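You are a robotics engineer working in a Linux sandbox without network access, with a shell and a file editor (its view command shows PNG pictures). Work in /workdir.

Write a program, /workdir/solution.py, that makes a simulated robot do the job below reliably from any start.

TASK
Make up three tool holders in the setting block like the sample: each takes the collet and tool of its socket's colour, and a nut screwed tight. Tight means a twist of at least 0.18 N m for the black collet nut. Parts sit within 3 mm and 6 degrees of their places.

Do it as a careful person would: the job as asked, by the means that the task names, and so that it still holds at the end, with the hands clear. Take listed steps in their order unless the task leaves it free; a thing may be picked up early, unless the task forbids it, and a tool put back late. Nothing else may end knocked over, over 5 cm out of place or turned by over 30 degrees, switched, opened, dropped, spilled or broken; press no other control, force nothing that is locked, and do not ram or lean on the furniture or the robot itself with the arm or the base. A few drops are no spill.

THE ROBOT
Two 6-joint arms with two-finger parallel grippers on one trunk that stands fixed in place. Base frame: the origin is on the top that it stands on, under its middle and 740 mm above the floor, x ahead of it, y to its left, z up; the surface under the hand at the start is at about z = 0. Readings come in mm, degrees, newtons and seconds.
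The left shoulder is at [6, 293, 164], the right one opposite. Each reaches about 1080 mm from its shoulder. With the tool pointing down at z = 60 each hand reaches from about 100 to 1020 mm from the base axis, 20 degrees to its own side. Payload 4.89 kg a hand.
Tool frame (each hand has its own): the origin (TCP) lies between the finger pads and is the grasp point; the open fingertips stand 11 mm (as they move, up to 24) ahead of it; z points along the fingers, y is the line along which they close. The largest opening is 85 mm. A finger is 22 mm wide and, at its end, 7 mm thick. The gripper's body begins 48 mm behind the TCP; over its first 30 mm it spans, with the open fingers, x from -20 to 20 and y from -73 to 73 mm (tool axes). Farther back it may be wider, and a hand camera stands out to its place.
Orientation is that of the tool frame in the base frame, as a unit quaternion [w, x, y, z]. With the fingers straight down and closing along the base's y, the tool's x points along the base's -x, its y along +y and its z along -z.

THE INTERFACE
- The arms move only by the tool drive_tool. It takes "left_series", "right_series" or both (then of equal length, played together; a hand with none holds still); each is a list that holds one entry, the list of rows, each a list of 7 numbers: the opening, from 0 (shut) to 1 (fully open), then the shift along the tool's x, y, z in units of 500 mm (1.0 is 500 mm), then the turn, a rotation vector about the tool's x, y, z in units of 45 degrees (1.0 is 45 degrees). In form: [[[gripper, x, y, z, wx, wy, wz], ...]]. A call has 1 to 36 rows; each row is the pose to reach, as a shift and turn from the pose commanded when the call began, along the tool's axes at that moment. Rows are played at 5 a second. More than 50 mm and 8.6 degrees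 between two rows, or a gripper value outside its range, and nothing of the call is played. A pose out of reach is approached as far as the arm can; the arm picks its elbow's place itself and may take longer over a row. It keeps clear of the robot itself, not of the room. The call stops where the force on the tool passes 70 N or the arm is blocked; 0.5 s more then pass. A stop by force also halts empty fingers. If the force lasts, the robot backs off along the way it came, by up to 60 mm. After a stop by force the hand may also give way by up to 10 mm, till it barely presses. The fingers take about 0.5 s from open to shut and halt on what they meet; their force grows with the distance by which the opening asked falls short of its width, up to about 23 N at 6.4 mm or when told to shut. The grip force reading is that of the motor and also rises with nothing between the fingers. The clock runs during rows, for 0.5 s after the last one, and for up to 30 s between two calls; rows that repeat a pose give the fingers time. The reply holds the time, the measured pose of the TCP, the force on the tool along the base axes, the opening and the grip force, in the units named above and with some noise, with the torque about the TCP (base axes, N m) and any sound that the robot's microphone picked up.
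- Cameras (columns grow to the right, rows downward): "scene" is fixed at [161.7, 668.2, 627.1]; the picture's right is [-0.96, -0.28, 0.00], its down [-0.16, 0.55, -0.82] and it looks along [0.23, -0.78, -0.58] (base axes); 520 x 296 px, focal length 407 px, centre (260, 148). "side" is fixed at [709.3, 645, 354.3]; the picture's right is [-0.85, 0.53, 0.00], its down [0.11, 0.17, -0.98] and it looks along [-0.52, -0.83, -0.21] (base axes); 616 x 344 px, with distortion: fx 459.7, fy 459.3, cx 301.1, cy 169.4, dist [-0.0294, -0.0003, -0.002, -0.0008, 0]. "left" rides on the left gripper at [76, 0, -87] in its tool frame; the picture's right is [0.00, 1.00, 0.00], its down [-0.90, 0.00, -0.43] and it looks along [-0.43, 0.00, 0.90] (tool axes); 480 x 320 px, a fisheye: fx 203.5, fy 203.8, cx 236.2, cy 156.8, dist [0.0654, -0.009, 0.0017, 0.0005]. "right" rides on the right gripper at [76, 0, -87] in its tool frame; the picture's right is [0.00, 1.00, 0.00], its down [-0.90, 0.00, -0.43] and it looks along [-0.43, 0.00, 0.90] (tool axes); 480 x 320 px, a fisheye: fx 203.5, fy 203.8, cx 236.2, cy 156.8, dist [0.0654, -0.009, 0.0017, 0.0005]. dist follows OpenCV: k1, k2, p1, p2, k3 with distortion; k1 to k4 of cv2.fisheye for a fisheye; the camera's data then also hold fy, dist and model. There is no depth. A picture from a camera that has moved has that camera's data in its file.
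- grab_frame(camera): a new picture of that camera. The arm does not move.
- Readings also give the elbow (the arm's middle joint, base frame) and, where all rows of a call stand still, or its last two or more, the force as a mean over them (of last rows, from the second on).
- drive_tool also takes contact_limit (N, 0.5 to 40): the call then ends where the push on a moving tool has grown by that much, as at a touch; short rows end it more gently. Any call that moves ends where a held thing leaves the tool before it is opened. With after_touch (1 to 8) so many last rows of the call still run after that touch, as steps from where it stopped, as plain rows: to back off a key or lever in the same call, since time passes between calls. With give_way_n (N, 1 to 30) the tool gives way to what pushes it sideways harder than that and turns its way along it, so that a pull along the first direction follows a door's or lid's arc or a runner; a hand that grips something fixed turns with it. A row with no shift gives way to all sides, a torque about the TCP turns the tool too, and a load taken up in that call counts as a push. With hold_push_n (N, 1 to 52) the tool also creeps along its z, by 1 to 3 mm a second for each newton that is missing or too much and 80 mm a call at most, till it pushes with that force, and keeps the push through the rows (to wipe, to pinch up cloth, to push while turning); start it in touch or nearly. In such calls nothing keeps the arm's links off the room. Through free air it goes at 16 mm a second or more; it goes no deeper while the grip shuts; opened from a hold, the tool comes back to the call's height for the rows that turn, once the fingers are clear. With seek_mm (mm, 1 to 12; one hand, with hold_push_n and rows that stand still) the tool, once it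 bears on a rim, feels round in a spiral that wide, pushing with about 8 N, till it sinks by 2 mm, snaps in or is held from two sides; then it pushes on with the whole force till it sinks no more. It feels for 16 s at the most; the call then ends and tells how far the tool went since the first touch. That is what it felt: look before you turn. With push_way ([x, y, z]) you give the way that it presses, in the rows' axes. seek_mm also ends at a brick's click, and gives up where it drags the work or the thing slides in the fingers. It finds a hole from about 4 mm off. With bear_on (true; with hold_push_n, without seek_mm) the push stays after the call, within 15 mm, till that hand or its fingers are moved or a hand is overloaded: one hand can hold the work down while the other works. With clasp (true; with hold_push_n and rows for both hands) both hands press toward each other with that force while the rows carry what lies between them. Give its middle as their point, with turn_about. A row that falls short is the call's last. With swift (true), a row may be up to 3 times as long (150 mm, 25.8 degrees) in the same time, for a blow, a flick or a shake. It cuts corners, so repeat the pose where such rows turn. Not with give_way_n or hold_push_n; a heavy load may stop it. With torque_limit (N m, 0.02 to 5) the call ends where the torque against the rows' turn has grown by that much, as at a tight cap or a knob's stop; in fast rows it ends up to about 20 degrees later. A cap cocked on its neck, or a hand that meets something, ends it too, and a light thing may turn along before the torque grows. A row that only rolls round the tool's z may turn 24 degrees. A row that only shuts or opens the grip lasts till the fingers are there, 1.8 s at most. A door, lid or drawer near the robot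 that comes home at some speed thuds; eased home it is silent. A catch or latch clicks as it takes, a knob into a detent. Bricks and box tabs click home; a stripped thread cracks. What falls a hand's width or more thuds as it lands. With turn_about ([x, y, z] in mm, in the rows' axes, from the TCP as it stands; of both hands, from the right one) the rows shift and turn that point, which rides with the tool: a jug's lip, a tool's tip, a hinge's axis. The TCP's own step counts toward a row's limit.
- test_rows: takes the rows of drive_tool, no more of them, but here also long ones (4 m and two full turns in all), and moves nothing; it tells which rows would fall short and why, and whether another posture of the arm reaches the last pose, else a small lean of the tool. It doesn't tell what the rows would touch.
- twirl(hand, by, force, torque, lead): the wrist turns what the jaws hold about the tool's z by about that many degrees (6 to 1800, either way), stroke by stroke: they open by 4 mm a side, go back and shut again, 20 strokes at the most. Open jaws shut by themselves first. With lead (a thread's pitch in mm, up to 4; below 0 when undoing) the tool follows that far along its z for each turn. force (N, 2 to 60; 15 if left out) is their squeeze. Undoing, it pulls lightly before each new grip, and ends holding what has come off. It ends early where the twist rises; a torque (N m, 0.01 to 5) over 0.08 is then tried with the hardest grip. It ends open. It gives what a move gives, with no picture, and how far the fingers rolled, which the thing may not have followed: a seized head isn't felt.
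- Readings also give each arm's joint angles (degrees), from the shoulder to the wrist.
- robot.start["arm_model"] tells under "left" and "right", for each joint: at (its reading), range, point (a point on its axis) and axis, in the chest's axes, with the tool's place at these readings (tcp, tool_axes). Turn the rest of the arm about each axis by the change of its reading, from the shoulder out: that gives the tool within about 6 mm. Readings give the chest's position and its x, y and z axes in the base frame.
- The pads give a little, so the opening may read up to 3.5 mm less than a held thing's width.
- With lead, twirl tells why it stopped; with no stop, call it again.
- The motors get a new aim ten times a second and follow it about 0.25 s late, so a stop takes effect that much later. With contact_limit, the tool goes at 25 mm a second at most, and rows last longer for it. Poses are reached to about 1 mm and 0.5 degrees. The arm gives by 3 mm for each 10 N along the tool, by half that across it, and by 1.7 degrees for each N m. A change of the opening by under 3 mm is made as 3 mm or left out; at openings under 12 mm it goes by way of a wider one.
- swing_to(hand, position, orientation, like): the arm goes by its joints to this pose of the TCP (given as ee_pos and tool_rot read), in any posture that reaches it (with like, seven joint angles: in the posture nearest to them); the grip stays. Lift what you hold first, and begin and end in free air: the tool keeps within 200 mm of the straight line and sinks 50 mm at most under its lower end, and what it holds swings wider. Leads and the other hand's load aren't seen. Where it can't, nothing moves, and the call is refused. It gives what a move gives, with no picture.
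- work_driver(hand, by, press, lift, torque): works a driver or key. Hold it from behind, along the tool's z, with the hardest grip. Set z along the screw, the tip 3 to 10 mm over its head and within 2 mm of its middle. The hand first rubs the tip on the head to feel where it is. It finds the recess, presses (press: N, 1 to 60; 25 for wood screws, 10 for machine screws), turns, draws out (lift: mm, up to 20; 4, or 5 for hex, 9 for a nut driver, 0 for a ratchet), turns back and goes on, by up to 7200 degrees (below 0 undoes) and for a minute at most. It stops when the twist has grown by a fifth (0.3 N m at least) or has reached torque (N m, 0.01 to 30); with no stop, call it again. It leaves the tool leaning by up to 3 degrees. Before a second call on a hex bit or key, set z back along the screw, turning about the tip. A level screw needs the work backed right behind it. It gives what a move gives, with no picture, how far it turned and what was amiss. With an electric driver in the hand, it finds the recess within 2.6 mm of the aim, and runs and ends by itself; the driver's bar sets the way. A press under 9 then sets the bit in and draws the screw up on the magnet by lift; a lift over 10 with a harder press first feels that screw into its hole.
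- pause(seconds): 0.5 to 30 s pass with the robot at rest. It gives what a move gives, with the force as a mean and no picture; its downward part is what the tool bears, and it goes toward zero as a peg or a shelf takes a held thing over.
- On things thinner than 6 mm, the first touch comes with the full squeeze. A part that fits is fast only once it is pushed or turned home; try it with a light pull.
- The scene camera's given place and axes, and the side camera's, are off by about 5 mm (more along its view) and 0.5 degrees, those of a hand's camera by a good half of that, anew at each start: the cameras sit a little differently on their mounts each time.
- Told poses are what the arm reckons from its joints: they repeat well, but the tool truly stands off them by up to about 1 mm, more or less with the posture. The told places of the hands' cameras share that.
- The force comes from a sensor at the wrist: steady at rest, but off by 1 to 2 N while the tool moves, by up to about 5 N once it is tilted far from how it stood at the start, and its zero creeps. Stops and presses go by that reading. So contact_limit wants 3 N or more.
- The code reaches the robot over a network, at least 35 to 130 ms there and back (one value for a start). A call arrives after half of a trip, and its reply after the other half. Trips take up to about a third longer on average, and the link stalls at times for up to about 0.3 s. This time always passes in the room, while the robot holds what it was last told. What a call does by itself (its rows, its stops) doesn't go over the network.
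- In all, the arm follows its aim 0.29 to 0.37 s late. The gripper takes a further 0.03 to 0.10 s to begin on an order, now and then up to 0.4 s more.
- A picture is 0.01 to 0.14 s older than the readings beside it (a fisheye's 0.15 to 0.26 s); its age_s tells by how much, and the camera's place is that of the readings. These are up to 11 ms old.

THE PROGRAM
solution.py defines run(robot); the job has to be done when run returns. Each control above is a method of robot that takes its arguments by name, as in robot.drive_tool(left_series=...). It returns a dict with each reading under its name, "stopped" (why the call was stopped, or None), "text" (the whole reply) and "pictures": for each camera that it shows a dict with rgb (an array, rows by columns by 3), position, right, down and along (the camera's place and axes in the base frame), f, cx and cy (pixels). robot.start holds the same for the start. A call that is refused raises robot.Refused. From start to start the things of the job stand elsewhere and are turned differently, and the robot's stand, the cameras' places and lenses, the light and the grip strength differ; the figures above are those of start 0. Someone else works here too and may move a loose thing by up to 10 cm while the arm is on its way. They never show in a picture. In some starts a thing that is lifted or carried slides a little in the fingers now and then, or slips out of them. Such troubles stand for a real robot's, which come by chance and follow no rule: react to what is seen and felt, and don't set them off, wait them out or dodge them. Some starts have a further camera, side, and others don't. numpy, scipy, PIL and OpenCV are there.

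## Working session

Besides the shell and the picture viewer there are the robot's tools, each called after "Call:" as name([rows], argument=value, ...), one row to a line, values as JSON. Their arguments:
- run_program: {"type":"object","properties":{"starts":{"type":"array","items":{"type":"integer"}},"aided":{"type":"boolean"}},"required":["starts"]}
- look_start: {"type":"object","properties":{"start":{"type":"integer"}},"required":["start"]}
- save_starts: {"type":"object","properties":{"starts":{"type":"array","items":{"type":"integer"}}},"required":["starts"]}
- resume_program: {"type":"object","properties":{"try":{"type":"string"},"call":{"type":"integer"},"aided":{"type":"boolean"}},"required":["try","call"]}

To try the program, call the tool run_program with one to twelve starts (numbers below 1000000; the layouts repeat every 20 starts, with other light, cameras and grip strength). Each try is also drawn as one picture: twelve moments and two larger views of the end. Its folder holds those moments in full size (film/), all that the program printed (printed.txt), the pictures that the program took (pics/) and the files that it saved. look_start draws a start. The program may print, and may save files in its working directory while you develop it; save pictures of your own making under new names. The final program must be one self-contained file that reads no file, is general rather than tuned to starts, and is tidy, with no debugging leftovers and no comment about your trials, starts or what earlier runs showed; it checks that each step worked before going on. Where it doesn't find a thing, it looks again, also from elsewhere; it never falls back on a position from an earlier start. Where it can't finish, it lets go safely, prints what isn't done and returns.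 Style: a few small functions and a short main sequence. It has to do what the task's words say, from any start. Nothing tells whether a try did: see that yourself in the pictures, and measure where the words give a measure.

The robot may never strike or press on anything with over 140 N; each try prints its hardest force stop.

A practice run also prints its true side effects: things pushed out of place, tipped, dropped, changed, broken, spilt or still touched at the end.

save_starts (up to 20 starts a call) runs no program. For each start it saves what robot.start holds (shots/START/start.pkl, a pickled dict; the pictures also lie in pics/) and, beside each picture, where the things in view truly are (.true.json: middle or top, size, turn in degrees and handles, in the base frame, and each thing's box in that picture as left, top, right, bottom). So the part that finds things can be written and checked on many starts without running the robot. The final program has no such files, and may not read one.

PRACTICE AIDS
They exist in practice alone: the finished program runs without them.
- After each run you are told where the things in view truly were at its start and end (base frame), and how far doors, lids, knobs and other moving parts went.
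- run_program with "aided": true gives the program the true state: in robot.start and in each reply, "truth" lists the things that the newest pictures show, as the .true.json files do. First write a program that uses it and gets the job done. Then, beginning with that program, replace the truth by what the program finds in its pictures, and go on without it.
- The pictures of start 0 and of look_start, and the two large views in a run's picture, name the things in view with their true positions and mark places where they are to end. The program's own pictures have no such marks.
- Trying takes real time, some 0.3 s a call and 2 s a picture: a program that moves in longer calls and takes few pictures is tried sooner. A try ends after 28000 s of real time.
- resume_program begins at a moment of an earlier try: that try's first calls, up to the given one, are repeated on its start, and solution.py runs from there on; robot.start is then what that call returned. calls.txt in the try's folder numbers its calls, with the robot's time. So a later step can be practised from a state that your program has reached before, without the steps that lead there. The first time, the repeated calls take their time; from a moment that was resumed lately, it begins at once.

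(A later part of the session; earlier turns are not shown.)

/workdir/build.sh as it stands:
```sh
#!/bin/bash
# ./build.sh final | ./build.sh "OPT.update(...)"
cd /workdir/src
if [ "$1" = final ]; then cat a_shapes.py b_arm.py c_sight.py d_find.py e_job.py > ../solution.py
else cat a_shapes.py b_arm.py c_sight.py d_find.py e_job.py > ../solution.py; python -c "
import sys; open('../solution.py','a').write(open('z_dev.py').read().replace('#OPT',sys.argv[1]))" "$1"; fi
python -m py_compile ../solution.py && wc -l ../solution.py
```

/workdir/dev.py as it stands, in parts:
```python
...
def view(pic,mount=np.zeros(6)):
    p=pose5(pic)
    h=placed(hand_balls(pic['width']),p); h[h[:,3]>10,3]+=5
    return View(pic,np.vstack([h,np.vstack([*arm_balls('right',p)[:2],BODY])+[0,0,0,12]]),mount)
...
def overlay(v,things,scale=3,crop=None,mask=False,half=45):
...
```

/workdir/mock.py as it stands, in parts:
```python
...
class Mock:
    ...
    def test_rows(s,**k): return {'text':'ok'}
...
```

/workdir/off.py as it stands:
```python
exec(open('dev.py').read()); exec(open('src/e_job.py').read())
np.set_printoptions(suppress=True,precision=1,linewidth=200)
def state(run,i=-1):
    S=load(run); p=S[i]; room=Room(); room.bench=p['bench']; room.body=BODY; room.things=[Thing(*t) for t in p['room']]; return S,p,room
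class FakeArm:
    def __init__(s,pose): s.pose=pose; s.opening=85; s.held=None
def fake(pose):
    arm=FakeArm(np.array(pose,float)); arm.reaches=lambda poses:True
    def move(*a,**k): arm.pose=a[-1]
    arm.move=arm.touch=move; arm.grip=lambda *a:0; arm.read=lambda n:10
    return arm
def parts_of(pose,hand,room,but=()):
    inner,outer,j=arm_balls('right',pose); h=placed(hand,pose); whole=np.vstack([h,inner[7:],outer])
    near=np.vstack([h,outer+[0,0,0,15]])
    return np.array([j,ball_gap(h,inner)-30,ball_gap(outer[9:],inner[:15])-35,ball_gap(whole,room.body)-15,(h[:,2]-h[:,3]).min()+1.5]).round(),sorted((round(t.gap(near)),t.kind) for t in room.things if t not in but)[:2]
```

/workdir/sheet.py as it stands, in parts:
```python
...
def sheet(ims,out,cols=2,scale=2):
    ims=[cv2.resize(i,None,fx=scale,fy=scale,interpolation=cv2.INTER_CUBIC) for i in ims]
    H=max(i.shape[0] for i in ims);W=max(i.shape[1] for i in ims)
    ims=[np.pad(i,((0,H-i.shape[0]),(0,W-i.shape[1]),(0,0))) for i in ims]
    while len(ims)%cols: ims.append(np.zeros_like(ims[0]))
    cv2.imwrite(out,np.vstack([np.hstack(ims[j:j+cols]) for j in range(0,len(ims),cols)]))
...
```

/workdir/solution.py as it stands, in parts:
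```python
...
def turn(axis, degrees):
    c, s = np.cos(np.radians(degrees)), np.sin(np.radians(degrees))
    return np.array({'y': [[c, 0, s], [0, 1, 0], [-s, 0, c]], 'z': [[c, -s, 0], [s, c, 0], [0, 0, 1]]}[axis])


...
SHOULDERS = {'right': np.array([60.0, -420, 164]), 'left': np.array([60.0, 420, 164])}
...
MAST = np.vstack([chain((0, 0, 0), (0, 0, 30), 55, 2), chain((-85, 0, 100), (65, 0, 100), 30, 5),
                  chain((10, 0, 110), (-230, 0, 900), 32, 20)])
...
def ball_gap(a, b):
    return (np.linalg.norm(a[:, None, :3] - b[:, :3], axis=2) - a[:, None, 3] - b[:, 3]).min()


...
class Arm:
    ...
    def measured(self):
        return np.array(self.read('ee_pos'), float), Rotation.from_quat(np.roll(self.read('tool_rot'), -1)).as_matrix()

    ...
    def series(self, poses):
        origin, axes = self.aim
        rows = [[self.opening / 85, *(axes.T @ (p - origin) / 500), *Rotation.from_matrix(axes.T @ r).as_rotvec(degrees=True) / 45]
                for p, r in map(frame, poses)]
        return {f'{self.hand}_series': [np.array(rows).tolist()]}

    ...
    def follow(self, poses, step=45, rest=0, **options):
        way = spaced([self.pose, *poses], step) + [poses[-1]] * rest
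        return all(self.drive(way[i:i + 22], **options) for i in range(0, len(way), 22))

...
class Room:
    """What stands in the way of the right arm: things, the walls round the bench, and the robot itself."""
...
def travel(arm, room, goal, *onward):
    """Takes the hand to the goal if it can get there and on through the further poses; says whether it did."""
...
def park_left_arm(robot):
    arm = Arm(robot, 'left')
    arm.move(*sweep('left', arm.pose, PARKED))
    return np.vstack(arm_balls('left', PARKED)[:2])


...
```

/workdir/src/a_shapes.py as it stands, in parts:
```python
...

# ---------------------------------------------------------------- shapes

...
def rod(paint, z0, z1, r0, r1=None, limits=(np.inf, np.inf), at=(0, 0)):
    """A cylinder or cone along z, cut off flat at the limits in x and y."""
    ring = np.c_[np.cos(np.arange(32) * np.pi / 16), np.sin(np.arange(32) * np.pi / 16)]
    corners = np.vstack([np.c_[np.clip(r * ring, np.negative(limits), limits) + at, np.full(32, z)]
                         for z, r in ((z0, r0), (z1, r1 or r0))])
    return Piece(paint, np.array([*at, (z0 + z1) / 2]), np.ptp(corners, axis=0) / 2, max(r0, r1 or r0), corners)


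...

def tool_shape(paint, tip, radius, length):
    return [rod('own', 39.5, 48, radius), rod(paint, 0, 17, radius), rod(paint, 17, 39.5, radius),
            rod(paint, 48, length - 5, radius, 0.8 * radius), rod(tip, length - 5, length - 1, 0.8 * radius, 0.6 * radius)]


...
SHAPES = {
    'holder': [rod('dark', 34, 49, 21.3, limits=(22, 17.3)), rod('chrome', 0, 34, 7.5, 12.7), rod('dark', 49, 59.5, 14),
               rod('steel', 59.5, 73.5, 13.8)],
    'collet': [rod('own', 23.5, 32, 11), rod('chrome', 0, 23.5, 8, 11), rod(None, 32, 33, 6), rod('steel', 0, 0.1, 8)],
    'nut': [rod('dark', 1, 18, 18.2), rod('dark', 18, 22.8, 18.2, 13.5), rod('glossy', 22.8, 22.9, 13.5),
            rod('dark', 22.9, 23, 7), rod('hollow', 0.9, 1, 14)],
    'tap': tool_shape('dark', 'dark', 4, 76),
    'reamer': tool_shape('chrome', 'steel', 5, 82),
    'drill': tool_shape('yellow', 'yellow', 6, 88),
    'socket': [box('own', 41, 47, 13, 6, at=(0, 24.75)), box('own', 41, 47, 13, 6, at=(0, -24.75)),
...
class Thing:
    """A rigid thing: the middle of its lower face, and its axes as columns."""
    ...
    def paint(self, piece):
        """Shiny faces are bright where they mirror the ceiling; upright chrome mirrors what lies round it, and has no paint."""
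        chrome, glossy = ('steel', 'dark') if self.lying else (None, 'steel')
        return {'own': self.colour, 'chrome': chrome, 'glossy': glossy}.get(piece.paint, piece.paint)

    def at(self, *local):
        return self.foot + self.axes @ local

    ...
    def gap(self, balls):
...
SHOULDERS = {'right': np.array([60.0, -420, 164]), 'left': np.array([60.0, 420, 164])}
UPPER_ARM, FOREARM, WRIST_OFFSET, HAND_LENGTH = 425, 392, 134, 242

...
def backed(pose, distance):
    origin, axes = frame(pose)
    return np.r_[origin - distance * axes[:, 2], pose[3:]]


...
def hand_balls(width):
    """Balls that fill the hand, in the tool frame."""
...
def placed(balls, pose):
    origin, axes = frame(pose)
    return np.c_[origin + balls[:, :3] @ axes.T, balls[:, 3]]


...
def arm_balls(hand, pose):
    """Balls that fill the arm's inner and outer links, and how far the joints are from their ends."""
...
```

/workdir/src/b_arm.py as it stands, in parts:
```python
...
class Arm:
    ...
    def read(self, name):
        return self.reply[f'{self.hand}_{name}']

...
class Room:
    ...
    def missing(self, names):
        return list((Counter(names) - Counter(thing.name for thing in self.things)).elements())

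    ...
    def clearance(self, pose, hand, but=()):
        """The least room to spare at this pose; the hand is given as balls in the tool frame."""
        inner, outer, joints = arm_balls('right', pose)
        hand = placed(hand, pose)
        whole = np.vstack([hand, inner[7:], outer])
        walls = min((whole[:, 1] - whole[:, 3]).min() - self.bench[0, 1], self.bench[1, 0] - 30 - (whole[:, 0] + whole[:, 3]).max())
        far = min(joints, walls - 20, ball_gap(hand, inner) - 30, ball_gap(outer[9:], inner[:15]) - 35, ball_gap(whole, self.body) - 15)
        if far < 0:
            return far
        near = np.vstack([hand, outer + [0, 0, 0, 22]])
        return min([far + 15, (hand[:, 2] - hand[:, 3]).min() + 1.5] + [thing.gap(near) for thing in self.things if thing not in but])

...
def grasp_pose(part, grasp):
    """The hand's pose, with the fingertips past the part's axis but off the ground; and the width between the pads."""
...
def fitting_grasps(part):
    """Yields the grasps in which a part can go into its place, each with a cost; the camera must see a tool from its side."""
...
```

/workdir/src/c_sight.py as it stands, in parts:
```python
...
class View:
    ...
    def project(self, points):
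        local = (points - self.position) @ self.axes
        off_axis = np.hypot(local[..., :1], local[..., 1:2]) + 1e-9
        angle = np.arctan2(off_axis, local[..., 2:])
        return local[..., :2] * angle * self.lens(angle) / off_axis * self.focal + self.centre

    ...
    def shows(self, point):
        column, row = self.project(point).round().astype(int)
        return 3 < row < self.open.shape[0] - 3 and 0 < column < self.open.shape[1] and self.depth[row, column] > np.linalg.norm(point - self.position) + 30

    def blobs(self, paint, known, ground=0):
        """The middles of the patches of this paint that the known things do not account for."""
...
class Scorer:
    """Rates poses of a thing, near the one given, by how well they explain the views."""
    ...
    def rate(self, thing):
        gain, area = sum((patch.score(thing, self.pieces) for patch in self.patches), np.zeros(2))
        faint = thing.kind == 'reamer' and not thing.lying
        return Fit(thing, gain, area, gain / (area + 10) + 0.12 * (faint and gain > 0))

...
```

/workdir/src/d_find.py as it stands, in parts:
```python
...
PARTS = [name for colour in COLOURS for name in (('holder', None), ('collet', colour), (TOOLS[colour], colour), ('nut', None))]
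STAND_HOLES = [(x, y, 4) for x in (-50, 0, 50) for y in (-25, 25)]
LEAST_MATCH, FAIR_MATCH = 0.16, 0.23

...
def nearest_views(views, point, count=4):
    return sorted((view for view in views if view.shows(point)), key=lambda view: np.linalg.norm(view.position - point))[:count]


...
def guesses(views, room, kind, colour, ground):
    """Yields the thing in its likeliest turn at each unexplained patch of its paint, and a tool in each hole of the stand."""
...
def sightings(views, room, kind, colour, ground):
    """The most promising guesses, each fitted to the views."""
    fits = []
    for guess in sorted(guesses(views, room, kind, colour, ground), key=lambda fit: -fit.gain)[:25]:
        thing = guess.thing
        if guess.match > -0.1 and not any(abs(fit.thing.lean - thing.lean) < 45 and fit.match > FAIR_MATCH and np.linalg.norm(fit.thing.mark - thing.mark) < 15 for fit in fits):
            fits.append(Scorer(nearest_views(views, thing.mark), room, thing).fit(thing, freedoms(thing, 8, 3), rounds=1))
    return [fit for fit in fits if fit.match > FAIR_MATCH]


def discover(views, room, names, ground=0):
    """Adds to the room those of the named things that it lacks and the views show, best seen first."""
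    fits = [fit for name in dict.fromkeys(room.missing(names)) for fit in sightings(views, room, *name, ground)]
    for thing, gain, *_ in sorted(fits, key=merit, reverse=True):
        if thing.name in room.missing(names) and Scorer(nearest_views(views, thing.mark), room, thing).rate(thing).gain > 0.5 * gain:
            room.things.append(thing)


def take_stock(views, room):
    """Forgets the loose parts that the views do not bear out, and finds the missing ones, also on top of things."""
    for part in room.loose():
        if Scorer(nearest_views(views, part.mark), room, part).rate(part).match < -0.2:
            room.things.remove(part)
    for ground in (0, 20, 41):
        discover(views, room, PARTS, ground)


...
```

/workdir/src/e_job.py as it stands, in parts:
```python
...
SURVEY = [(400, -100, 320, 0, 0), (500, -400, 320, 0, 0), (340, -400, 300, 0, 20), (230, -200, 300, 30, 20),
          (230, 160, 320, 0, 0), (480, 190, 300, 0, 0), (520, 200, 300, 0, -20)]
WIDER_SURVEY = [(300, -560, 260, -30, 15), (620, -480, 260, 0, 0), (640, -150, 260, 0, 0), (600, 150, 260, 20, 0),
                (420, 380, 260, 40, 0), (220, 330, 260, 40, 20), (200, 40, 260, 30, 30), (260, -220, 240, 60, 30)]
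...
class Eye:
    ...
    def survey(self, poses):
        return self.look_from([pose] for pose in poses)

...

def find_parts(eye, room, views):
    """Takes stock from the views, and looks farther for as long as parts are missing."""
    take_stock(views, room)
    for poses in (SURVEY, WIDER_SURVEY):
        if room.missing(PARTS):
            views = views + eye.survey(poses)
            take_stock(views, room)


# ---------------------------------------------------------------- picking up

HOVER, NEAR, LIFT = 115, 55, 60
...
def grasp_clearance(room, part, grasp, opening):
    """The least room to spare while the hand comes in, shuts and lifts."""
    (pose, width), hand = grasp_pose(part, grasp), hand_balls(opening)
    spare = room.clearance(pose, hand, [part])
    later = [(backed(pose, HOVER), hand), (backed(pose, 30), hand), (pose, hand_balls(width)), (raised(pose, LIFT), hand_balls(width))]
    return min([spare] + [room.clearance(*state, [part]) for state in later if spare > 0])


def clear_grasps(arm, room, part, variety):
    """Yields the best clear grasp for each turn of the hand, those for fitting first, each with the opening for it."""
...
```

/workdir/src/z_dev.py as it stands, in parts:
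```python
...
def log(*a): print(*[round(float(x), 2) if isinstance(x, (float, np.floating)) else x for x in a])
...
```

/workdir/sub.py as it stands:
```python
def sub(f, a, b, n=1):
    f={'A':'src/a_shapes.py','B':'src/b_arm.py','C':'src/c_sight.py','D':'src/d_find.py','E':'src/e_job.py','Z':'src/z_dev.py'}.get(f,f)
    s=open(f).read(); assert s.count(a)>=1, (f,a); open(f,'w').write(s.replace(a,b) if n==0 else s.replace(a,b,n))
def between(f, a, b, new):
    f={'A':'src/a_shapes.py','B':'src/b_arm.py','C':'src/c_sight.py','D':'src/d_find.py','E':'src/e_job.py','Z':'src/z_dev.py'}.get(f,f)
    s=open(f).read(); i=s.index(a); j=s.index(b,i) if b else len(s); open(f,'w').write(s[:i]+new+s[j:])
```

View /workdir/v/a.png

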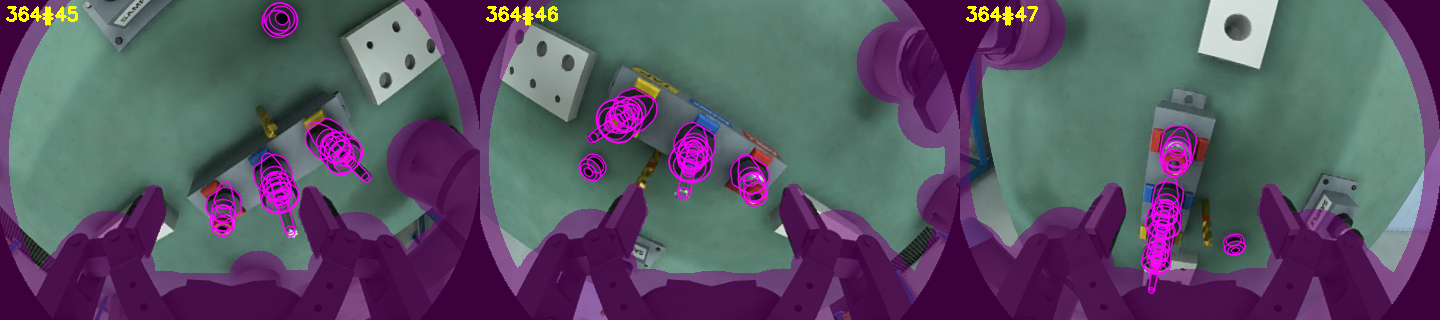

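```bash
cd /workdir; cat > q41.py <<'EOF'
exec(open('off.py').read())
S,p,room=state('026_start364',61)
V=[view(q,q['mount']) for q in S[45:62]]
true=Thing('drill',np.array([307.,-209,0]),colour='red')
for i,v in enumerate(V):
    if v.shows(true.mark):
        px=v.project(true.mark); b=v.blobs('red',room.things); d=np.linalg.norm(b-px,axis=1) if len(b) else []
        print(45+i,round(np.linalg.norm(v.position-true.mark)),len(b),np.argmin(d) if len(b) else None,round(min(d,default=99),1),Scorer([v],room,true).rate(true)[1:])
print(Scorer(nearest_views(V,true.mark),room,true).rate(true)[1:])
for g in sorted(guesses(V,room,'drill','red',0),key=lambda f:-f.gain)[:5]: print(g.thing.foot,g.thing.lean,g[1:])
S,p,room=state('026_start376',41)
part=Thing('collet',np.array([22.,-313,0]),colour='blue'); room.things=[t for t in room.things if t.name!=part.name]
for pose in ([6.8,-298.3,49.1,135,45],[11.6,-303.1,42.6,135,45],[14.6,-300.9,42.6,120,45],[13.9,-300.3,82.3,120,44.7],[14.6,-300.9,102.6,120,45],[14.6,-300.9,42.6,300,-45],[14.6,-300.9,102.6,300,-45],[11.6,-303.1,42.6,315,-45]):
    pose=np.array(pose); inner,outer,j=arm_balls('right',pose); h=placed(hand_balls(40),pose); D=np.linalg.norm(h[:,None,:3]-inner[:,:3],axis=2)-h[:,None,3]-inner[:,3]; a,b=np.unravel_index(D.argmin(),D.shape)
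    print(pose,parts_of(pose,hand_balls(40),room)[0],hand_balls(40)[a].round(),b)
EOF
python q41.py; grep -h "PICK collet/blue" runs/*start{16,36,56,236,256,276,296,336}/log.txt 2>/dev/null | cut -c1-110
```

```text
45 215 6 4 6.7 (np.float64(66.01747131347656), np.float64(364.571533203125), np.float64(0.17624796724121636))
46 246 10 1 3.3 (np.float64(90.85228729248047), np.float64(390.7689208984375), np.float64(0.2266949420349493))
47 283 1 0 2.7 (np.float64(82.46643829345703), np.float64(406.3536682128906), np.float64(0.19806824003118945))
48 379 3 0 64.7 (np.float64(13.282172203063965), np.float64(111.33334350585938), np.float64(0.10946844304527509))
49 427 1 0 122.6 (np.float64(16.168088912963867), np.float64(141.4444580078125), np.float64(0.10675919822784015))
50 410 2 1 3.7 (np.float64(13.835221290588379), np.float64(138.3333282470703), np.float64(0.09327115796622486))
51 380 6 1 31.1 (np.float64(7.635274887084961), np.float64(113.85720825195312), np.float64(0.061645785456048006))
52 540 5 3 2.5 (np.float64(17.054725646972656), np.float64(120.88888549804688), np.float64(0.1302992655341018))
55 457 4 1 2.7 (np.float64(14.751775741577148), np.float64(161.55557250976562), np.float64(0.08598832160195448))
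60 425 6 2 2.2 (np.float64(19.39438247680664), np.float64(167.22222900390625), np.float64(0.10943538282874864))
61 315 1 0 46.6 (np.float64(23.180683135986328), np.float64(129.59445190429688), np.float64(0.1660573383810306))
(np.float64(262.5168800354004), np.float64(1291.28857421875), np.float64(0.20173609853833283))
[ 302.5 -209.9    0. ] 0.0 (np.float64(100.95374059677124), np.float64(1315.9515380859375), np.float64(0.07613682528888038))
[ 295.6 -288.5    6. ] 90.0 (np.float64(5.910246133804321), np.float64(42.4763879776001), np.float64(0.11262677104085651))
[ 254.6 -100.3    0. ] 0.0 (np.float64(0.0), np.float64(0.0), np.float64(0.0))
[ 251.9 -249.6    0. ] 0.0 (np.float64(0.0), np.float64(0.0), np.float64(0.0))
[ 243.5 -103.6    0. ] 0.0 (np.float64(0.0), np.float64(0.0), np.float64(0.0))
[   6.8 -298.3   49.1  135.    45. ] [ 54.   6.  61. 109.  28.] [ 8. 24. 19.  4.] 1
[  11.6 -303.1   42.6  135.    45. ] [ 43.   1.  52. 112.  21.] [ 8. 24. 19.  4.] 1
[  14.6 -300.9   42.6  120.    45. ] [52.  7. 60. 71. 21.] [ 8. 24. 19.  4.] 1
[  13.9 -300.3   82.3  120.    44.7] [75.  4. 81. 68. 61.] [ 8. 24. 19.  4.] 1
[  14.6 -300.9  102.6  120.    45. ] [88.  7. 94. 67. 81.] [ 8. 24. 19.  4.] 2
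[  14.6 -300.9   42.6  300.   -45. ] [11.  7. 60. 71. 21.] [ -8. -24.  19.   4.] 1
[  14.6 -300.9  102.6  300.   -45. ] [11.  7. 94. 67. 81.] [ -8. -24.  19.   4.] 2
[  11.6 -303.1   42.6  315.   -45. ] [ 17.   1.  52. 112.  21.] [ -8. -24.  19.   4.] 1
PICK collet/blue [24.0 -310.6 1.1] lean 0 hd 0 [11.2 -297.8 40.1 315.0 -45.0] open 40 t 558.8 real 21
PICK collet/blue [21.5 -313.2 1.2] lean 0 hd 0 [11.2 -302.9 43.8 315.0 -45.0] open 40 t 462.3 real 6
PICK collet/blue [20.8 -314.4 -0.5] lean 0 hd 0 [11.7 -298.8 38.5 300.0 -45.0] fits open 39.95 t 617.4 real 14
```

```bash
cd /workdir; ./build.sh final; cat >> solution.py <<'EOF'

def run(robot):
    arm, room = Arm(robot, 'right'), Room()
    room.body = np.vstack([MAST, park_left_arm(robot)])
    room.things = [Thing('socket', np.array([300., y, 0]), turn('z', 90)) for y in (-202, -130, -58)]
    sh = SHOULDERS['right']; out = open('log.txt', 'w', buffering=1); seen = set()
    for flip in (0, 1):
      for bearing, off, tilt in ((110, 0, 45), (110, 25, 45), (90, 0, 45), (110, 0, 56)):
        def pose(r, z): return np.r_[(sh + r * turn('z', bearing)[:, 0])[:2], z, bearing + off + 180 * flip, tilt * (1 - 2 * flip)]
        if not travel(arm, room, pose(190, 130)): print('no way', bearing, off, tilt, flip, file=out); continue
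        for opening, z in ((40, 42), (22, 42), (22, 70), (22, 100), (22, 130)):
            arm.opening = opening
            arm.follow([pose(165, z)]); 
            goal = pose(100, z)
            t = robot.test_rows(**arm.series([pose(r, z) for r in range(160, 99, -5)]))['text']
            ok = arm.follow([goal], step=6)
            o = arm.measured()[0]; p = np.r_[o, goal[3:]]
            inner, outer, j = arm_balls('right', p)
            print(flip, bearing, off, tilt, opening, z, ok, 'r %.1f z %.1f' % (np.hypot(*(o - sh)[:2]), o[2]), 'gap %.0f %.0f j %.0f' % (ball_gap(placed(hand_balls(opening), p), inner), ball_gap(outer[9:], inner[:15]), j), '|', t[:150].replace('\n', ' '), file=out)
            key = arm.reply['text'][:40]
            if len(seen) < 2 and key not in seen: seen.add(key); print(arm.reply['text'][:700], file=out)
            arm.aim = arm.measured(); arm.follow([pose(165, z)])
        arm.follow([pose(190, 130)])
EOF
```

```text
1269 ../solution.py
```

Call:
run_program(starts=[3], aided=true)

```text
start 3: the program ran to its end; ended at 210 s after 175 calls; force stops 0; side effects: none; picture: runs/027_start3/film.png
truly, at the start (base frame, mm): tool holder middle [442.0, 190.0, 37.0], turned 129.0 degrees; red collet middle [254.0, -222.0, 17.0], turned -53.0 degrees; red-banded drill middle [303.0, -425.0, 48.0], turned -76.0 degrees; tool holder middle [526.0, 9.0, 37.0], turned 145.0 degrees; blue collet middle [398.0, -229.0, 17.0], turned 178.0 degrees; blue-banded reamer middle [315.0, -474.0, 45.0], turned -76.0 degrees; tool holder middle [410.0, -146.0, 37.0], turned -122.0 degrees; yellow collet middle [392.0, -306.0, 17.0], turned -48.0 degrees; yellow-banded tap middle [290.0, -377.0, 42.0], turned -76.0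 degrees; black collet nut middle [446.0, -31.0, 12.0], turned 167.0 degrees; black collet nut middle [486.0, -229.0, 12.0], turned 180.0 degrees; black collet nut middle [501.0, 84.0, 12.0], turned -76.0 degrees; lid middle [660.0, 370.0, 153.0], turned -90.0 degrees; penetrating oil can middle [660.0, 370.0, 81.0], turned -90.0 degrees; finished sample chuck middle [570.0, -130.0, 82.0], turned -90.0 degrees; holder rack middle [330.0, 140.0, 20.0], turned -90.0 degrees
truly, at the end (base frame, mm): tool holder middle [442.0, 190.0, 37.0], turned 129.0 degrees; red collet middle [254.0, -222.0, 17.0], turned -53.0 degrees; red-banded drill middle [303.0, -425.0, 48.0], turned -76.0 degrees; tool holder middle [526.0, 9.0, 37.0], turned 145.0 degrees; blue collet middle [398.0, -229.0, 17.0], turned 178.0 degrees; blue-banded reamer middle [315.0, -474.0, 45.0], turned -76.0 degrees; tool holder middle [410.0, -146.0, 37.0], turned -122.0 degrees; yellow collet middle [392.0, -306.0, 17.0], turned -48.0 degrees; yellow-banded tap middle [290.0, -377.0, 42.0], turned -76.0 degrees; black collet nut middle [446.0, -31.0, 12.0], turned 167.0 degrees; black collet nut middle [486.0, -229.0, 12.0], turned 180.0 degrees; black collet nut middle [501.0, 84.0, 12.0], turned -76.0 degrees; tool stand middle [278.0, -431.0, 11.0], turned -76.0 degrees
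```

```bash
cd /workdir; cut -c1-330 runs/027*/log.txt | head -20;  grep "^[01] " runs/027*/log.txt | cut -c1-100 | tail -32
```

```text
0 110 0 45 40 42 False r 123.8 z 41.5 gap 35 94 j 51 | right hand would fall short: row 9, 10, 11, 12, 13 (row 9: the arm would meet the robot's body; short by 4.0 mm and 0.0 degrees; no clear posture reac
clock: 16.5
left_ee_pos: [-104.8, 869.5, 349.8]
left_tool_rot: [0.002, 0.819, -0.574, 0.001]
left_wrist_force: [0.7, 0.2, 0.2]
left_mean force: [0.45, 0.14, 0.17]
left_moment: [-0.02, 0.09, 0.0]
left_grip_width: 85.2
left_grip_force: 0.1
left_joint angles: [-126.3, -4.2, 0.0, 93.6, 89.2, 90.2, -16.3]
left_elbow: [84.1, 398.9, 587.9]
right_ee_pos: [17.5, -303.7, 41.5]
right_tool_rot: [0.22, 0.757, -0.529, 0.314]
right_wrist_force: [-0.6, 2.2, -2.9]
right_mean force: [-0.43, 2.1, -2.95]
right_moment: [-0.51, -0.16, -0.01]
right_grip_width: 39.9
right_grip_force: 0.0
right_joint angles: [83.1, -7.6, 0.0, 148.9, 99.5, 108.7, -19.8]
right_elbow: [46.0, -474.9, 585.1]
0 110 0 45 40 42 False r 123.8 z 41.5 gap 35 94 j 51 | right hand would fall short: row 9, 10, 11, 1
0 110 0 45 22 42 False r 127.4 z 42.5 gap 38 97 j 55 | right hand would fall short: row 9, 10, 11, 1
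0 110 0 45 22 70 False r 128.6 z 69.4 gap 36 112 j 71 | right hand would fall short: row 8, 9, 10, 1
0 110 0 45 22 100 False r 113.3 z 100.6 gap 24 121 j 77 | right hand would fall short: row 11, 12, 1
0 110 0 45 22 130 True r 105.3 z 129.7 gap 13 135 j 76 | right hand would fall short: row 13 (row 13
0 110 25 45 40 42 False r 135.8 z 42.2 gap 39 92 j 50 | right hand would fall short: row 7, 8, 9, 10
0 110 25 45 22 42 False r 133.6 z 41.8 gap 39 91 j 48 | right hand would fall short: row 7, 8, 9, 10
0 110 25 45 22 70 False r 134.1 z 70.0 gap 36 105 j 64 | right hand would fall short: row 7, 8, 9, 1
0 110 25 45 22 100 False r 120.6 z 99.7 gap 26 115 j 72 | right hand would fall short: row 10, 11, 1
0 110 25 45 22 130 False r 109.5 z 130.0 gap 11 128 j 74 | right hand would fall short: row 12, 13 (
0 90 0 45 40 42 False r 124.3 z 41.9 gap 36 95 j 51 | right hand would fall short: row 9, 10, 11, 12
0 90 0 45 22 42 False r 125.8 z 42.4 gap 37 96 j 53 | right hand would fall short: row 9, 10, 11, 12
0 90 0 45 22 70 False r 125.5 z 69.8 gap 32 110 j 68 | right hand would fall short: row 9, 10, 11, 1
0 90 0 45 22 100 False r 111.4 z 100.4 gap 22 119 j 76 | right hand would fall short: row 12, 13 (ro
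0 90 0 45 22 130 True r 106.3 z 129.4 gap 14 136 j 77 | right hand would fall short: row 13 (row 13:
1 110 0 45 40 42 False r 123.9 z 41.8 gap 38 94 j 7 | right hand would fall short: row 9, 10, 11, 12
1 110 0 45 22 42 False r 128.5 z 42.4 gap 39 98 j 6 | right hand would fall short: row 9, 10, 11, 12
1 110 0 45 22 70 False r 128.4 z 70.4 gap 35 113 j 7 | right hand would fall short: row 8, 9, 10, 11
1 110 0 45 22 100 False r 115.0 z 99.6 gap 26 121 j 8 | right hand would fall short: row 11, 12, 13 
1 110 0 45 22 130 True r 105.6 z 130.0 gap 13 136 j 9 | right hand would fall short: row 13 (row 13:
1 110 25 45 40 42 False r 135.4 z 41.9 gap 39 92 j 18 | right hand would fall short: row 7, 8, 9, 10
1 110 25 45 22 42 False r 134.0 z 41.4 gap 39 91 j 18 | right hand would fall short: row 7, 8, 9, 10
1 110 25 45 22 70 False r 134.0 z 70.4 gap 36 106 j 18 | right hand would fall short: row 7, 8, 9, 1
1 110 25 45 22 100 False r 121.1 z 99.7 gap 26 115 j 18 | right hand would fall short: row 10, 11, 1
1 110 25 45 22 130 False r 110.2 z 129.9 gap 12 128 j 19 | right hand would fall short: row 12, 13 (
1 90 0 45 40 42 False r 125.0 z 42.2 gap 39 95 j 7 | right hand would fall short: row 9, 10, 11, 12,
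1 90 0 45 22 42 False r 125.2 z 42.5 gap 36 96 j 7 | right hand would fall short: row 9, 10, 11, 12,
1 90 0 45 22 70 False r 126.2 z 69.6 gap 33 111 j 7 | right hand would fall short: row 9, 10, 11, 12
1 90 0 45 22 100 False r 111.8 z 99.8 gap 23 119 j 8 | right hand would fall short: row 12, 13 (row 
1 90 0 45 22 130 True r 105.7 z 129.9 gap 13 136 j 9 | right hand would fall short: row 13 (row 13: 
```

```bash
cd /workdir; cat > q42.py <<'EOF'
exec(open('off.py').read())
D=[]
for l in open(glob.glob('runs/027*/log.txt')[0]):
    w=l.split()
    if w[0] in '01' and w[6]=='False':
        flip,b,off,tilt,op=map(float,w[:5]); r,z=float(w[8]),float(w[10])
        D.append(placed(hand_balls(op),np.r_[(SHOULDERS['right']+r*turn('z',b)[:,0])[:2],z,b+off+180*flip,tilt*(1-2*flip)]))
for z0 in (10,20,30,40,50):
    g=np.array([ball_gap(h,np.array([[60,-420,z0,0]])) for h in D]); low=np.array([h[:,2].min()<60 for h in D]); print(z0,g[low].round(),g[~low].round())
EOF
python q42.py
```

```text
10 [106. 107. 116. 108. 107. 117. 107. 105. 114. 106. 108. 117. 107. 108. 117. 107. 105. 114.] [121. 121. 134. 119. 121. 122. 134. 119.]
20 [104. 105. 113. 106. 106. 113. 105. 104. 110. 104. 106. 113. 106. 106. 113. 106. 103. 111.] [114. 115. 127. 113. 115. 116. 127. 113.]
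30 [104. 104. 110. 105. 105. 110. 104. 103. 107. 104. 106. 110. 105. 106. 110. 105. 102. 107.] [109. 110. 120. 107. 109. 110. 121. 107.]
40 [104. 105. 107. 105. 105. 108. 104. 103. 104. 104. 106. 107. 105. 106. 108. 105. 102. 105.] [103. 105. 113. 102. 104. 105. 114. 102.]
50 [105. 106. 106. 106. 107. 106. 105. 104. 103. 105. 107. 106. 106. 107. 106. 106. 104. 104.] [ 99. 100. 107.  97. 100. 101. 107.  97.]
```

```bash
cd /workdir; cat > /tmp/p5.py <<'EOF'
exec(open('sub.py').read())
sub('A',"UPPER_ARM, FOREARM,","ARM_BASE = np.array([[60.0, -420, 42, 104]])\nUPPER_ARM, FOREARM,")
sub('B',"        return min([far + 15, (hand[:, 2] - hand[:, 3]).min() + 1.5] + [thing.gap(near) for thing in self.things if thing not in but])",
"        return min(far + 15, (hand[:, 2] - hand[:, 3]).min() + 1.5, ball_gap(hand, ARM_BASE),\n                   *(thing.gap(near) for thing in self.things if thing not in but))")
EOF
python /tmp/p5.py; cat > q43.py <<'EOF'
exec(open('off.py').read())
S,p,room=state('026_start376',39)
part=[t for t in room.things if t.name==('collet','blue')][0]
arm=fake([300,-100,200,0,0])
for foot in ([22,-313,0],[21,-315,0],[20,-311,0],[56,-284,0]):
    part.foot=np.array(foot,float)
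    for g,o in itertools.islice(clear_grasps(arm,room,part,0),3): print(foot,g.spin,g.tilt,g.shift,round(o),grasp_pose(part,g)[0],round(grasp_clearance(room,part,g,o),1))
EOF
python q43.py
```

```text
[22, -313, 0] 120 45 -5 40 [  12.9 -297.3   39.   120.    45. ] 2.5
[22, -313, 0] 300 -45 5 40 [  12.9 -297.3   39.   300.   -45. ] 2.5
[21, -315, 0] 120 45 -5 40 [  11.9 -299.3   39.   120.    45. ] 1.2
[21, -315, 0] 300 -45 5 40 [  11.9 -299.3   39.   300.   -45. ] 1.2
[20, -311, 0] 285 -30 5 40 [  16.4 -297.4   42.4  285.   -30. ] 5.6
[20, -311, 0] 300 -30 5 40 [  13.  -298.8   42.4  300.   -30. ] 4.4
[20, -311, 0] 120 45 -5 40 [  10.9 -295.3   39.   120.    45. ] 5.2
[56, -284, 0] 105 30 0 40 [  53.5 -274.6   44.9  105.    30. ] 17.2
[56, -284, 0] 120 30 0 40 [  51.1 -275.6   44.9  120.    30. ] 12.7
[56, -284, 0] 300 -30 0 40 [  51.1 -275.6   44.9  300.   -30. ] 12.7
```

```bash
cd /workdir; cat > q43.py <<'EOF'
exec(open('off.py').read())
S,p,room=state('026_start376',39)
part=[t for t in room.things if t.name==('collet','blue')][0]; part.foot=np.array([21.,-314,0])
for c,g in fitting_grasps(part):
    if g.spin in (105,285) and abs(g.tilt)>=30 and g.tilt*(g.spin-180)<0:
        pose,w=grasp_pose(part,g); print(g.spin,g.tilt,g.shift,round(g.depth,1),pose,round(ball_gap(placed(hand_balls(22),pose),ARM_BASE),1),parts_of(pose,hand_balls(40),room,[part]),parts_of(backed(pose,115),hand_balls(40),room,[part])[0])
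EOF
python q43.py
```

```text
105 30 0 4.6 [  18.5 -304.6   44.9  105.    30. ] -2.1 (array([  6., -32.,  15., 100.,  22.]), [(118, 'stand'), (126, 'socket')]) [101.  43. 124.  49. 121.]
105 30 -5 4.6 [  17.4 -300.4   42.4  105.    30. ] 2.5 (array([  8., -28.,  17.,  96.,  19.]), [(117, 'stand'), (124, 'socket')]) [105.  48. 125.  44. 119.]
105 30 5 4.6 [  19.6 -308.8   47.4  105.    30. ] -6.6 (array([  5., -37.,  13., 105.,  24.]), [(118, 'stand'), (129, 'socket')]) [ 97.  38. 124.  53. 124.]
105 45 0 3.5 [  17.2 -299.9   42.6  105.    45. ] -0.6 (array([55.,  6., 63., 47., 21.]), [(118, 'socket'), (118, 'stand')]) [141.  79. 157. -29. 102.]
105 45 -5 3.5 [  16.3 -296.5   39.   105.    45. ] 3.3 (array([57., 10., 64., 44., 18.]), [(117, 'socket'), (118, 'stand')]) [141.  83. 157. -34.  99.]
105 45 5 3.5 [  18.1 -303.3   46.1  105.    45. ] -4.3 (array([54.,  3., 62., 50., 25.]), [(118, 'stand'), (120, 'socket')]) [141.  74. 156. -26. 106.]
285 -45 0 3.5 [  17.2 -299.9   42.6  285.   -45. ] -0.6 (array([ 5.,  9., 63., 47., 21.]), [(118, 'socket'), (118, 'stand')]) [ -1.  79. 157. -29. 102.]
285 -45 -5 3.5 [  18.1 -303.3   46.1  285.   -45. ] -4.3 (array([ 5.,  5., 62., 50., 25.]), [(118, 'stand'), (120, 'socket')]) [ -1.  74. 156. -26. 106.]
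285 -45 5 3.5 [  16.3 -296.5   39.   285.   -45. ] 3.3 (array([ 4., 12., 64., 44., 18.]), [(117, 'socket'), (118, 'stand')]) [ -1.  83. 157. -34.  99.]
285 -30 0 4.6 [  18.5 -304.6   44.9  285.   -30. ] -2.1 (array([  6.,  -5.,  15., 100.,  22.]), [(118, 'stand'), (126, 'socket')]) [  4.  43. 124.  49. 121.]
285 -30 -5 4.6 [  19.6 -308.8   47.4  285.   -30. ] -6.6 (array([  5., -10.,  13., 105.,  24.]), [(118, 'stand'), (129, 'socket')]) [  5.  38. 124.  53. 124.]
285 -30 5 4.6 [  17.4 -300.4   42.4  285.   -30. ] 2.5 (array([ 8., -0., 17., 96., 19.]), [(117, 'stand'), (124, 'socket')]) [  4.  48. 125.  44. 119.]
```

```bash
cd /workdir; cat > q44.py <<'EOF'
exec(open('off.py').read())
S,p,room=state('026_start364',61)
V=[view(q,q['mount']) for q in S[45:48]]
true=Thing('drill',np.array([307.,-209,0]),colour='red')
sc=Scorer(V,room,true)
for i,pc in enumerate(SHAPES['drill']):
    sc.pieces=[pc]; print(i,pc.paint,pc.centre[2],np.round(sc.rate(true)[1:],2))
sheet([overlay(v,[],6,true.middle,half=35) for v in V],'v/a.png',3,1)
EOF
python q44.py
```

```text
0 own 43.75 [  1.5 334.7   0. ]
1 yellow 8.5 [  5.  321.9   0. ]
2 yellow 28.25 [ 76.7 452.9   0.2]
3 yellow 65.5 [228.8 685.7   0.3]
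4 yellow 85.0 [ 90.2 178.    0.5]
```

View /workdir/v/a.png

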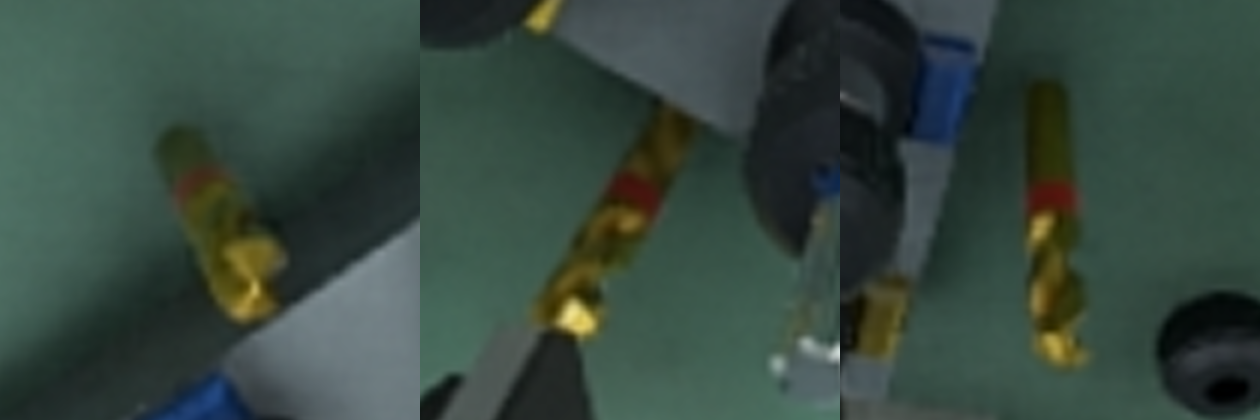

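```bash
cd /workdir; cat > /tmp/p6.py <<'EOF'
exec(open('sub.py').read())
sub('A',"def tool_shape(paint, tip, radius, length):\n    return [rod('own', 39.5, 48, radius), rod(paint, 0, 17, radius),","def tool_shape(end, paint, tip, radius, length):\n    return [rod('own', 39.5, 48, radius), rod(end, 0, 17, radius),")
sub('A',"tool_shape('dark', 'dark', 4","tool_shape('dark', 'dark', 'dark', 4")
sub('A',"tool_shape('chrome', 'steel', 5","tool_shape('chrome', 'chrome', 'steel', 5")
sub('A',"tool_shape('yellow', 'yellow', 6","tool_shape('gold', 'yellow', 'yellow', 6")
between('A','        """Shiny faces','    def at(','''        """Shiny faces are bright where they mirror the ceiling; upright ones mirror what lies round them, and have no paint."""
        chrome, gold, glossy = ('steel', 'yellow', 'dark') if self.lying else (None, None, 'steel')
        return {'own': self.colour, 'chrome': chrome, 'gold': gold, 'glossy': glossy}.get(piece.paint, piece.paint)

''')
sub('D',"    return [fit for fit in fits if fit.match > FAIR_MATCH]","    return fits")
between('D','def discover','    for thing, gain','''def discover(views, room, names, grounds=(0,), match=FAIR_MATCH):
    """Adds to the room those of the named things that it lacks and the views show, best seen first."""
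    fits = [fit for name in dict.fromkeys(room.missing(names)) for ground in grounds
            for fit in sightings(views, room, *name, ground) if fit.match > match]
''')
sub('D',"    for ground in (0, 20, 41):\n        discover(views, room, PARTS, ground)","    for ground in GROUNDS:\n        discover(views, room, PARTS, [ground])")
sub('D',"LEAST_MATCH, FAIR_MATCH = 0.16, 0.23","GROUNDS = (0, 20, 41)\nFAINT_MATCH, LEAST_MATCH, FAIR_MATCH = 0.08, 0.16, 0.23")
between('E','def find_parts','# ------','''def find_parts(eye, room, views):
    """Takes stock from the views, and looks farther for as long as parts are missing; at last a faint likeness will do."""
    take_stock(views, room)
    for poses in (SURVEY, WIDER_SURVEY):
        if room.missing(PARTS):
            views = views + eye.survey(poses)
            take_stock(views, room)
    discover(views, room, PARTS, GROUNDS, FAINT_MATCH)


''')
EOF
python /tmp/p6.py; cat > q44.py <<'EOF'
exec(open('off.py').read())
S,p,room=state('026_start364',61)
V=[view(q,q['mount']) for q in S[45:62]]
take_stock(V[:3],room); print(room.missing(PARTS),room.things[-1].foot)
S,p,room=state('026_start364',61)
take_stock(V[3:],room); print(room.missing(PARTS)); discover(V[3:],room,PARTS,GROUNDS,FAINT_MATCH); t=room.things[-1]; print(room.missing(PARTS),t.foot,t.lean)
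t.foot=np.array([307.,-209,0]); arm=fake([300,-100,200,0,0])
for g,o in itertools.islice(clear_grasps(arm,room,t,0),3): print(g,round(o),round(grasp_clearance(room,t,g,o),1))
EOF
python q44.py; grep -B6 -A8 "missed the collet" runs/026_start36[28]/log.txt | cut -c19-190 | grep -v "inspect\|insert\|  in "
```

```text
[('collet', 'yellow'), ('collet', 'blue')] [ 307.  -209.5   -0. ]
[('drill', 'red')]
[] [ 307.  -210.1   -0.1] 0.0
Grasp(height=58, depth=np.float64(20.0), spin=0, tilt=0, shift=0, fits=True) 30 10.5
Grasp(height=58, depth=np.float64(20.0), spin=15, tilt=0, shift=0, fits=True) 30 8.2
Grasp(height=58, depth=np.float64(17.75808249145931), spin=165, tilt=-15, shift=0, fits=True) 30 6.6
log.txt-   refit #26 holder [153.6 143.0 0.0] lean 0 hd 73 m 0.67  [err [-0.4 -1.0 -0.2] true tilt 0 yaw 75.0] real 0
log.txt-PICK collet/yellow [368.4 -257.0 -0.6] lean 0 hd 0 [368.4 -257.0 42.0 45.0 0.0] fits open 40.0 t 258.6 real 3
log.txt-   refit #28 collet/yellow [368.0 -257.0 0.0] lean 0 hd 0 m 0.66  [err [0.0 -1.0 -0.5] true tilt 0 yaw -159.0] real 0
log.txt-   refit #29 collet/yellow [368.1 -257.1 0.0] lean 0 hd 0 m 0.59  [err [0.1 -1.1 -0.5] true tilt 0 yaw -159.0] real 0
log.txt:Trying again: the fingers missed the collet
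log.txt-STOCK #32 3 views, real 1 gone [] missing []
log.txt-     new collet/yellow [390.3 -186.5 -0.6] lean 0 hd 0 0.62
log.txt-   refit #35 collet/yellow [390.1 -186.6 0.0] lean 0 hd 0 m 0.59  [err [0.1 -0.6 -0.5] true tilt 0 yaw -160.0] real 1
log.txt-PICK collet/yellow [390.1 -186.6 0.0] lean 0 hd 0 [390.1 -186.6 42.6 255.0 0.0] fits open 39.95 t 304.4 real 3
log.txt-   refit #36 collet/yellow [390.1 -186.5 0.0] lean 0 hd 0 m 0.7  [err [0.1 -0.5 -0.5] true tilt 0 yaw -160.0] real 0
log.txt-   refit #37 collet/yellow [390.1 -186.4 0.0] lean 0 hd 0 m 0.59  [err [0.1 -0.4 -0.5] true tilt 0 yaw -160.0] real 0

log.txt-   refit #25 collet/yellow [422.0 -148.9 0.0] lean 0 hd 0 m 0.57  [err [-1.0 0.1 -0.5] true tilt 0 yaw -101.0] real 0
log.txt-PICK collet/blue [225.6 -186.2 -0.6] lean 0 hd 0 [225.6 -186.2 42.0 240.0 0.0] fits open 39.95 t 254.4 real 3
log.txt-   refit #27 collet/blue [226.1 -186.1 0.0] lean 0 hd 0 m 0.52  [err [-0.9 -0.1 -0.5] true tilt 0 yaw -129.0] real 0
log.txt-   refit #28 collet/blue [225.9 -186.0 0.0] lean 0 hd 0 m 0.47  [err [-1.1 -0.0 -0.5] true tilt 0 yaw -129.0] real 0
log.txt:Trying again: the fingers missed the collet
log.txt-STOCK #31 3 views, real 1 gone [] missing []
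log.txt-     new collet/blue [199.5 -126.7 0.0] lean 0 hd 0 0.54
log.txt-   refit #34 collet/blue [199.1 -126.6 0.0] lean 0 hd 0 m 0.5  [err [-0.9 0.4 -0.5] true tilt 0 yaw -129.0] real 1
log.txt-PICK collet/blue [199.1 -126.6 0.0] lean 0 hd 0 [199.1 -126.6 42.6 300.0 0.0] fits open 39.95 t 299.0 real 3
log.txt-   refit #35 collet/blue [199.2 -126.7 0.0] lean 0 hd 0 m 0.58  [err [-0.8 0.3 -0.5] true tilt 0 yaw -129.0] real 0
log.txt-   refit #36 collet/blue [199.1 -126.7 0.0] lean 0 hd 0 m 0.52  [err [-0.9 0.3 -0.5] true tilt 0 yaw -129.0] real 0
```

```bash
cd /workdir; grep -A9 "Trying" runs/026_start373/log.txt | cut -c1-175 | grep -v "insert\|  in \|TWIRL" | sed -n '14,42p'
```

```text
     new collet/blue [332.3 -25.4 8.0] lean 83 hd -11 0.48
   refit #42 collet/blue [332.0 -25.2 8.1] lean 83 hd -12 m 0.46  [err [-1.9 -0.5 0.1] true tilt 83 yaw -103.0] real 0
PICK collet/blue [332.0 -25.2 8.1] lean 83 hd -12 [367.8 -32.5 30.8 -11.5 38.0] fits open 40.0 t 366.9 real 5
   refit #43 collet/blue [332.1 -25.0 8.1] lean 83 hd -12 m 0.44  [err [-1.9 -0.4 0.1] true tilt 83 yaw -103.0] real 0
   refit #44 collet/blue [332.2 -25.2 8.1] lean 83 hd -11 m 0.46  [err [-1.7 -0.5 0.1] true tilt 83 yaw -103.0] real 0
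--
Trying again: the held thing left the tool
STOCK #50 3 views, real 1 gone [] missing []
     new collet/red [437.1 -354.4 -0.1] lean 0 hd 0 0.39
   refit #53 collet/red [437.2 -354.2 0.0] lean 0 hd 0 m 0.44  [err [-1.8 0.8 -0.5] true tilt 0 yaw 163.0] real 0
PICK collet/red [437.2 -354.2 0.0] lean 0 hd 0 [437.2 -354.2 42.6 255.0 0.0] fits open 39.95 t 442.2 real 3
   refit #54 collet/red [437.1 -354.2 0.0] lean 0 hd 0 m 0.47  [err [-1.9 0.8 -0.5] true tilt 0 yaw 163.0] real 0
   refit #55 collet/red [437.2 -354.3 0.0] lean 0 hd 0 m 0.46  [err [-1.8 0.7 -0.5] true tilt 0 yaw 163.0] real 0
PICK tap/yellow [324.8 -386.1 2.8] lean 0 hd 0 [324.8 -386.1 65.2 240.0 0.0] fits open 25.98 t 468.7 real 2
--
Trying again: the reamer is not where it was
STOCK #66 3 views, real 1 gone [] missing []
     new reamer/blue [298.6 -482.1 3.8] lean 0 hd 0 1.01
   refit #69 reamer/blue [298.4 -482.5 4.0] lean 0 hd 0 m 0.86  [err [-1.6 0.5 -0.5] true tilt 0 yaw -105.0] real 0
PICK reamer/blue [298.4 -482.5 4.0] lean 0 hd 0 [298.4 -482.5 66.4 210.0 0.0] fits open 27.98 t 663.4 real 2
   refit #70 reamer/blue [298.7 -482.4 4.0] lean 0 hd 0 m 0.47  [err [-1.3 0.6 -0.5] true tilt 0 yaw -105.0] real 0
   refit #71 reamer/blue [298.3 -482.4 4.0] lean 0 hd 0 m 0.66  [err [-1.7 0.6 -0.5] true tilt 0 yaw -105.0] real 0
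PICK nut [222.0 -40.2 0.5] lean 0 hd 0 [222.0 -40.2 30.5 315.0 0.0] fits open 54.4 t 692.1 real 2
```

```bash
cd /workdir; ./build.sh "OPT.update(twirl=False, drop=0.45, drop_kinds=('collet','tap','reamer','drill','nut'), tilt=(0,25))"
```

```text
1376 ../solution.py
```

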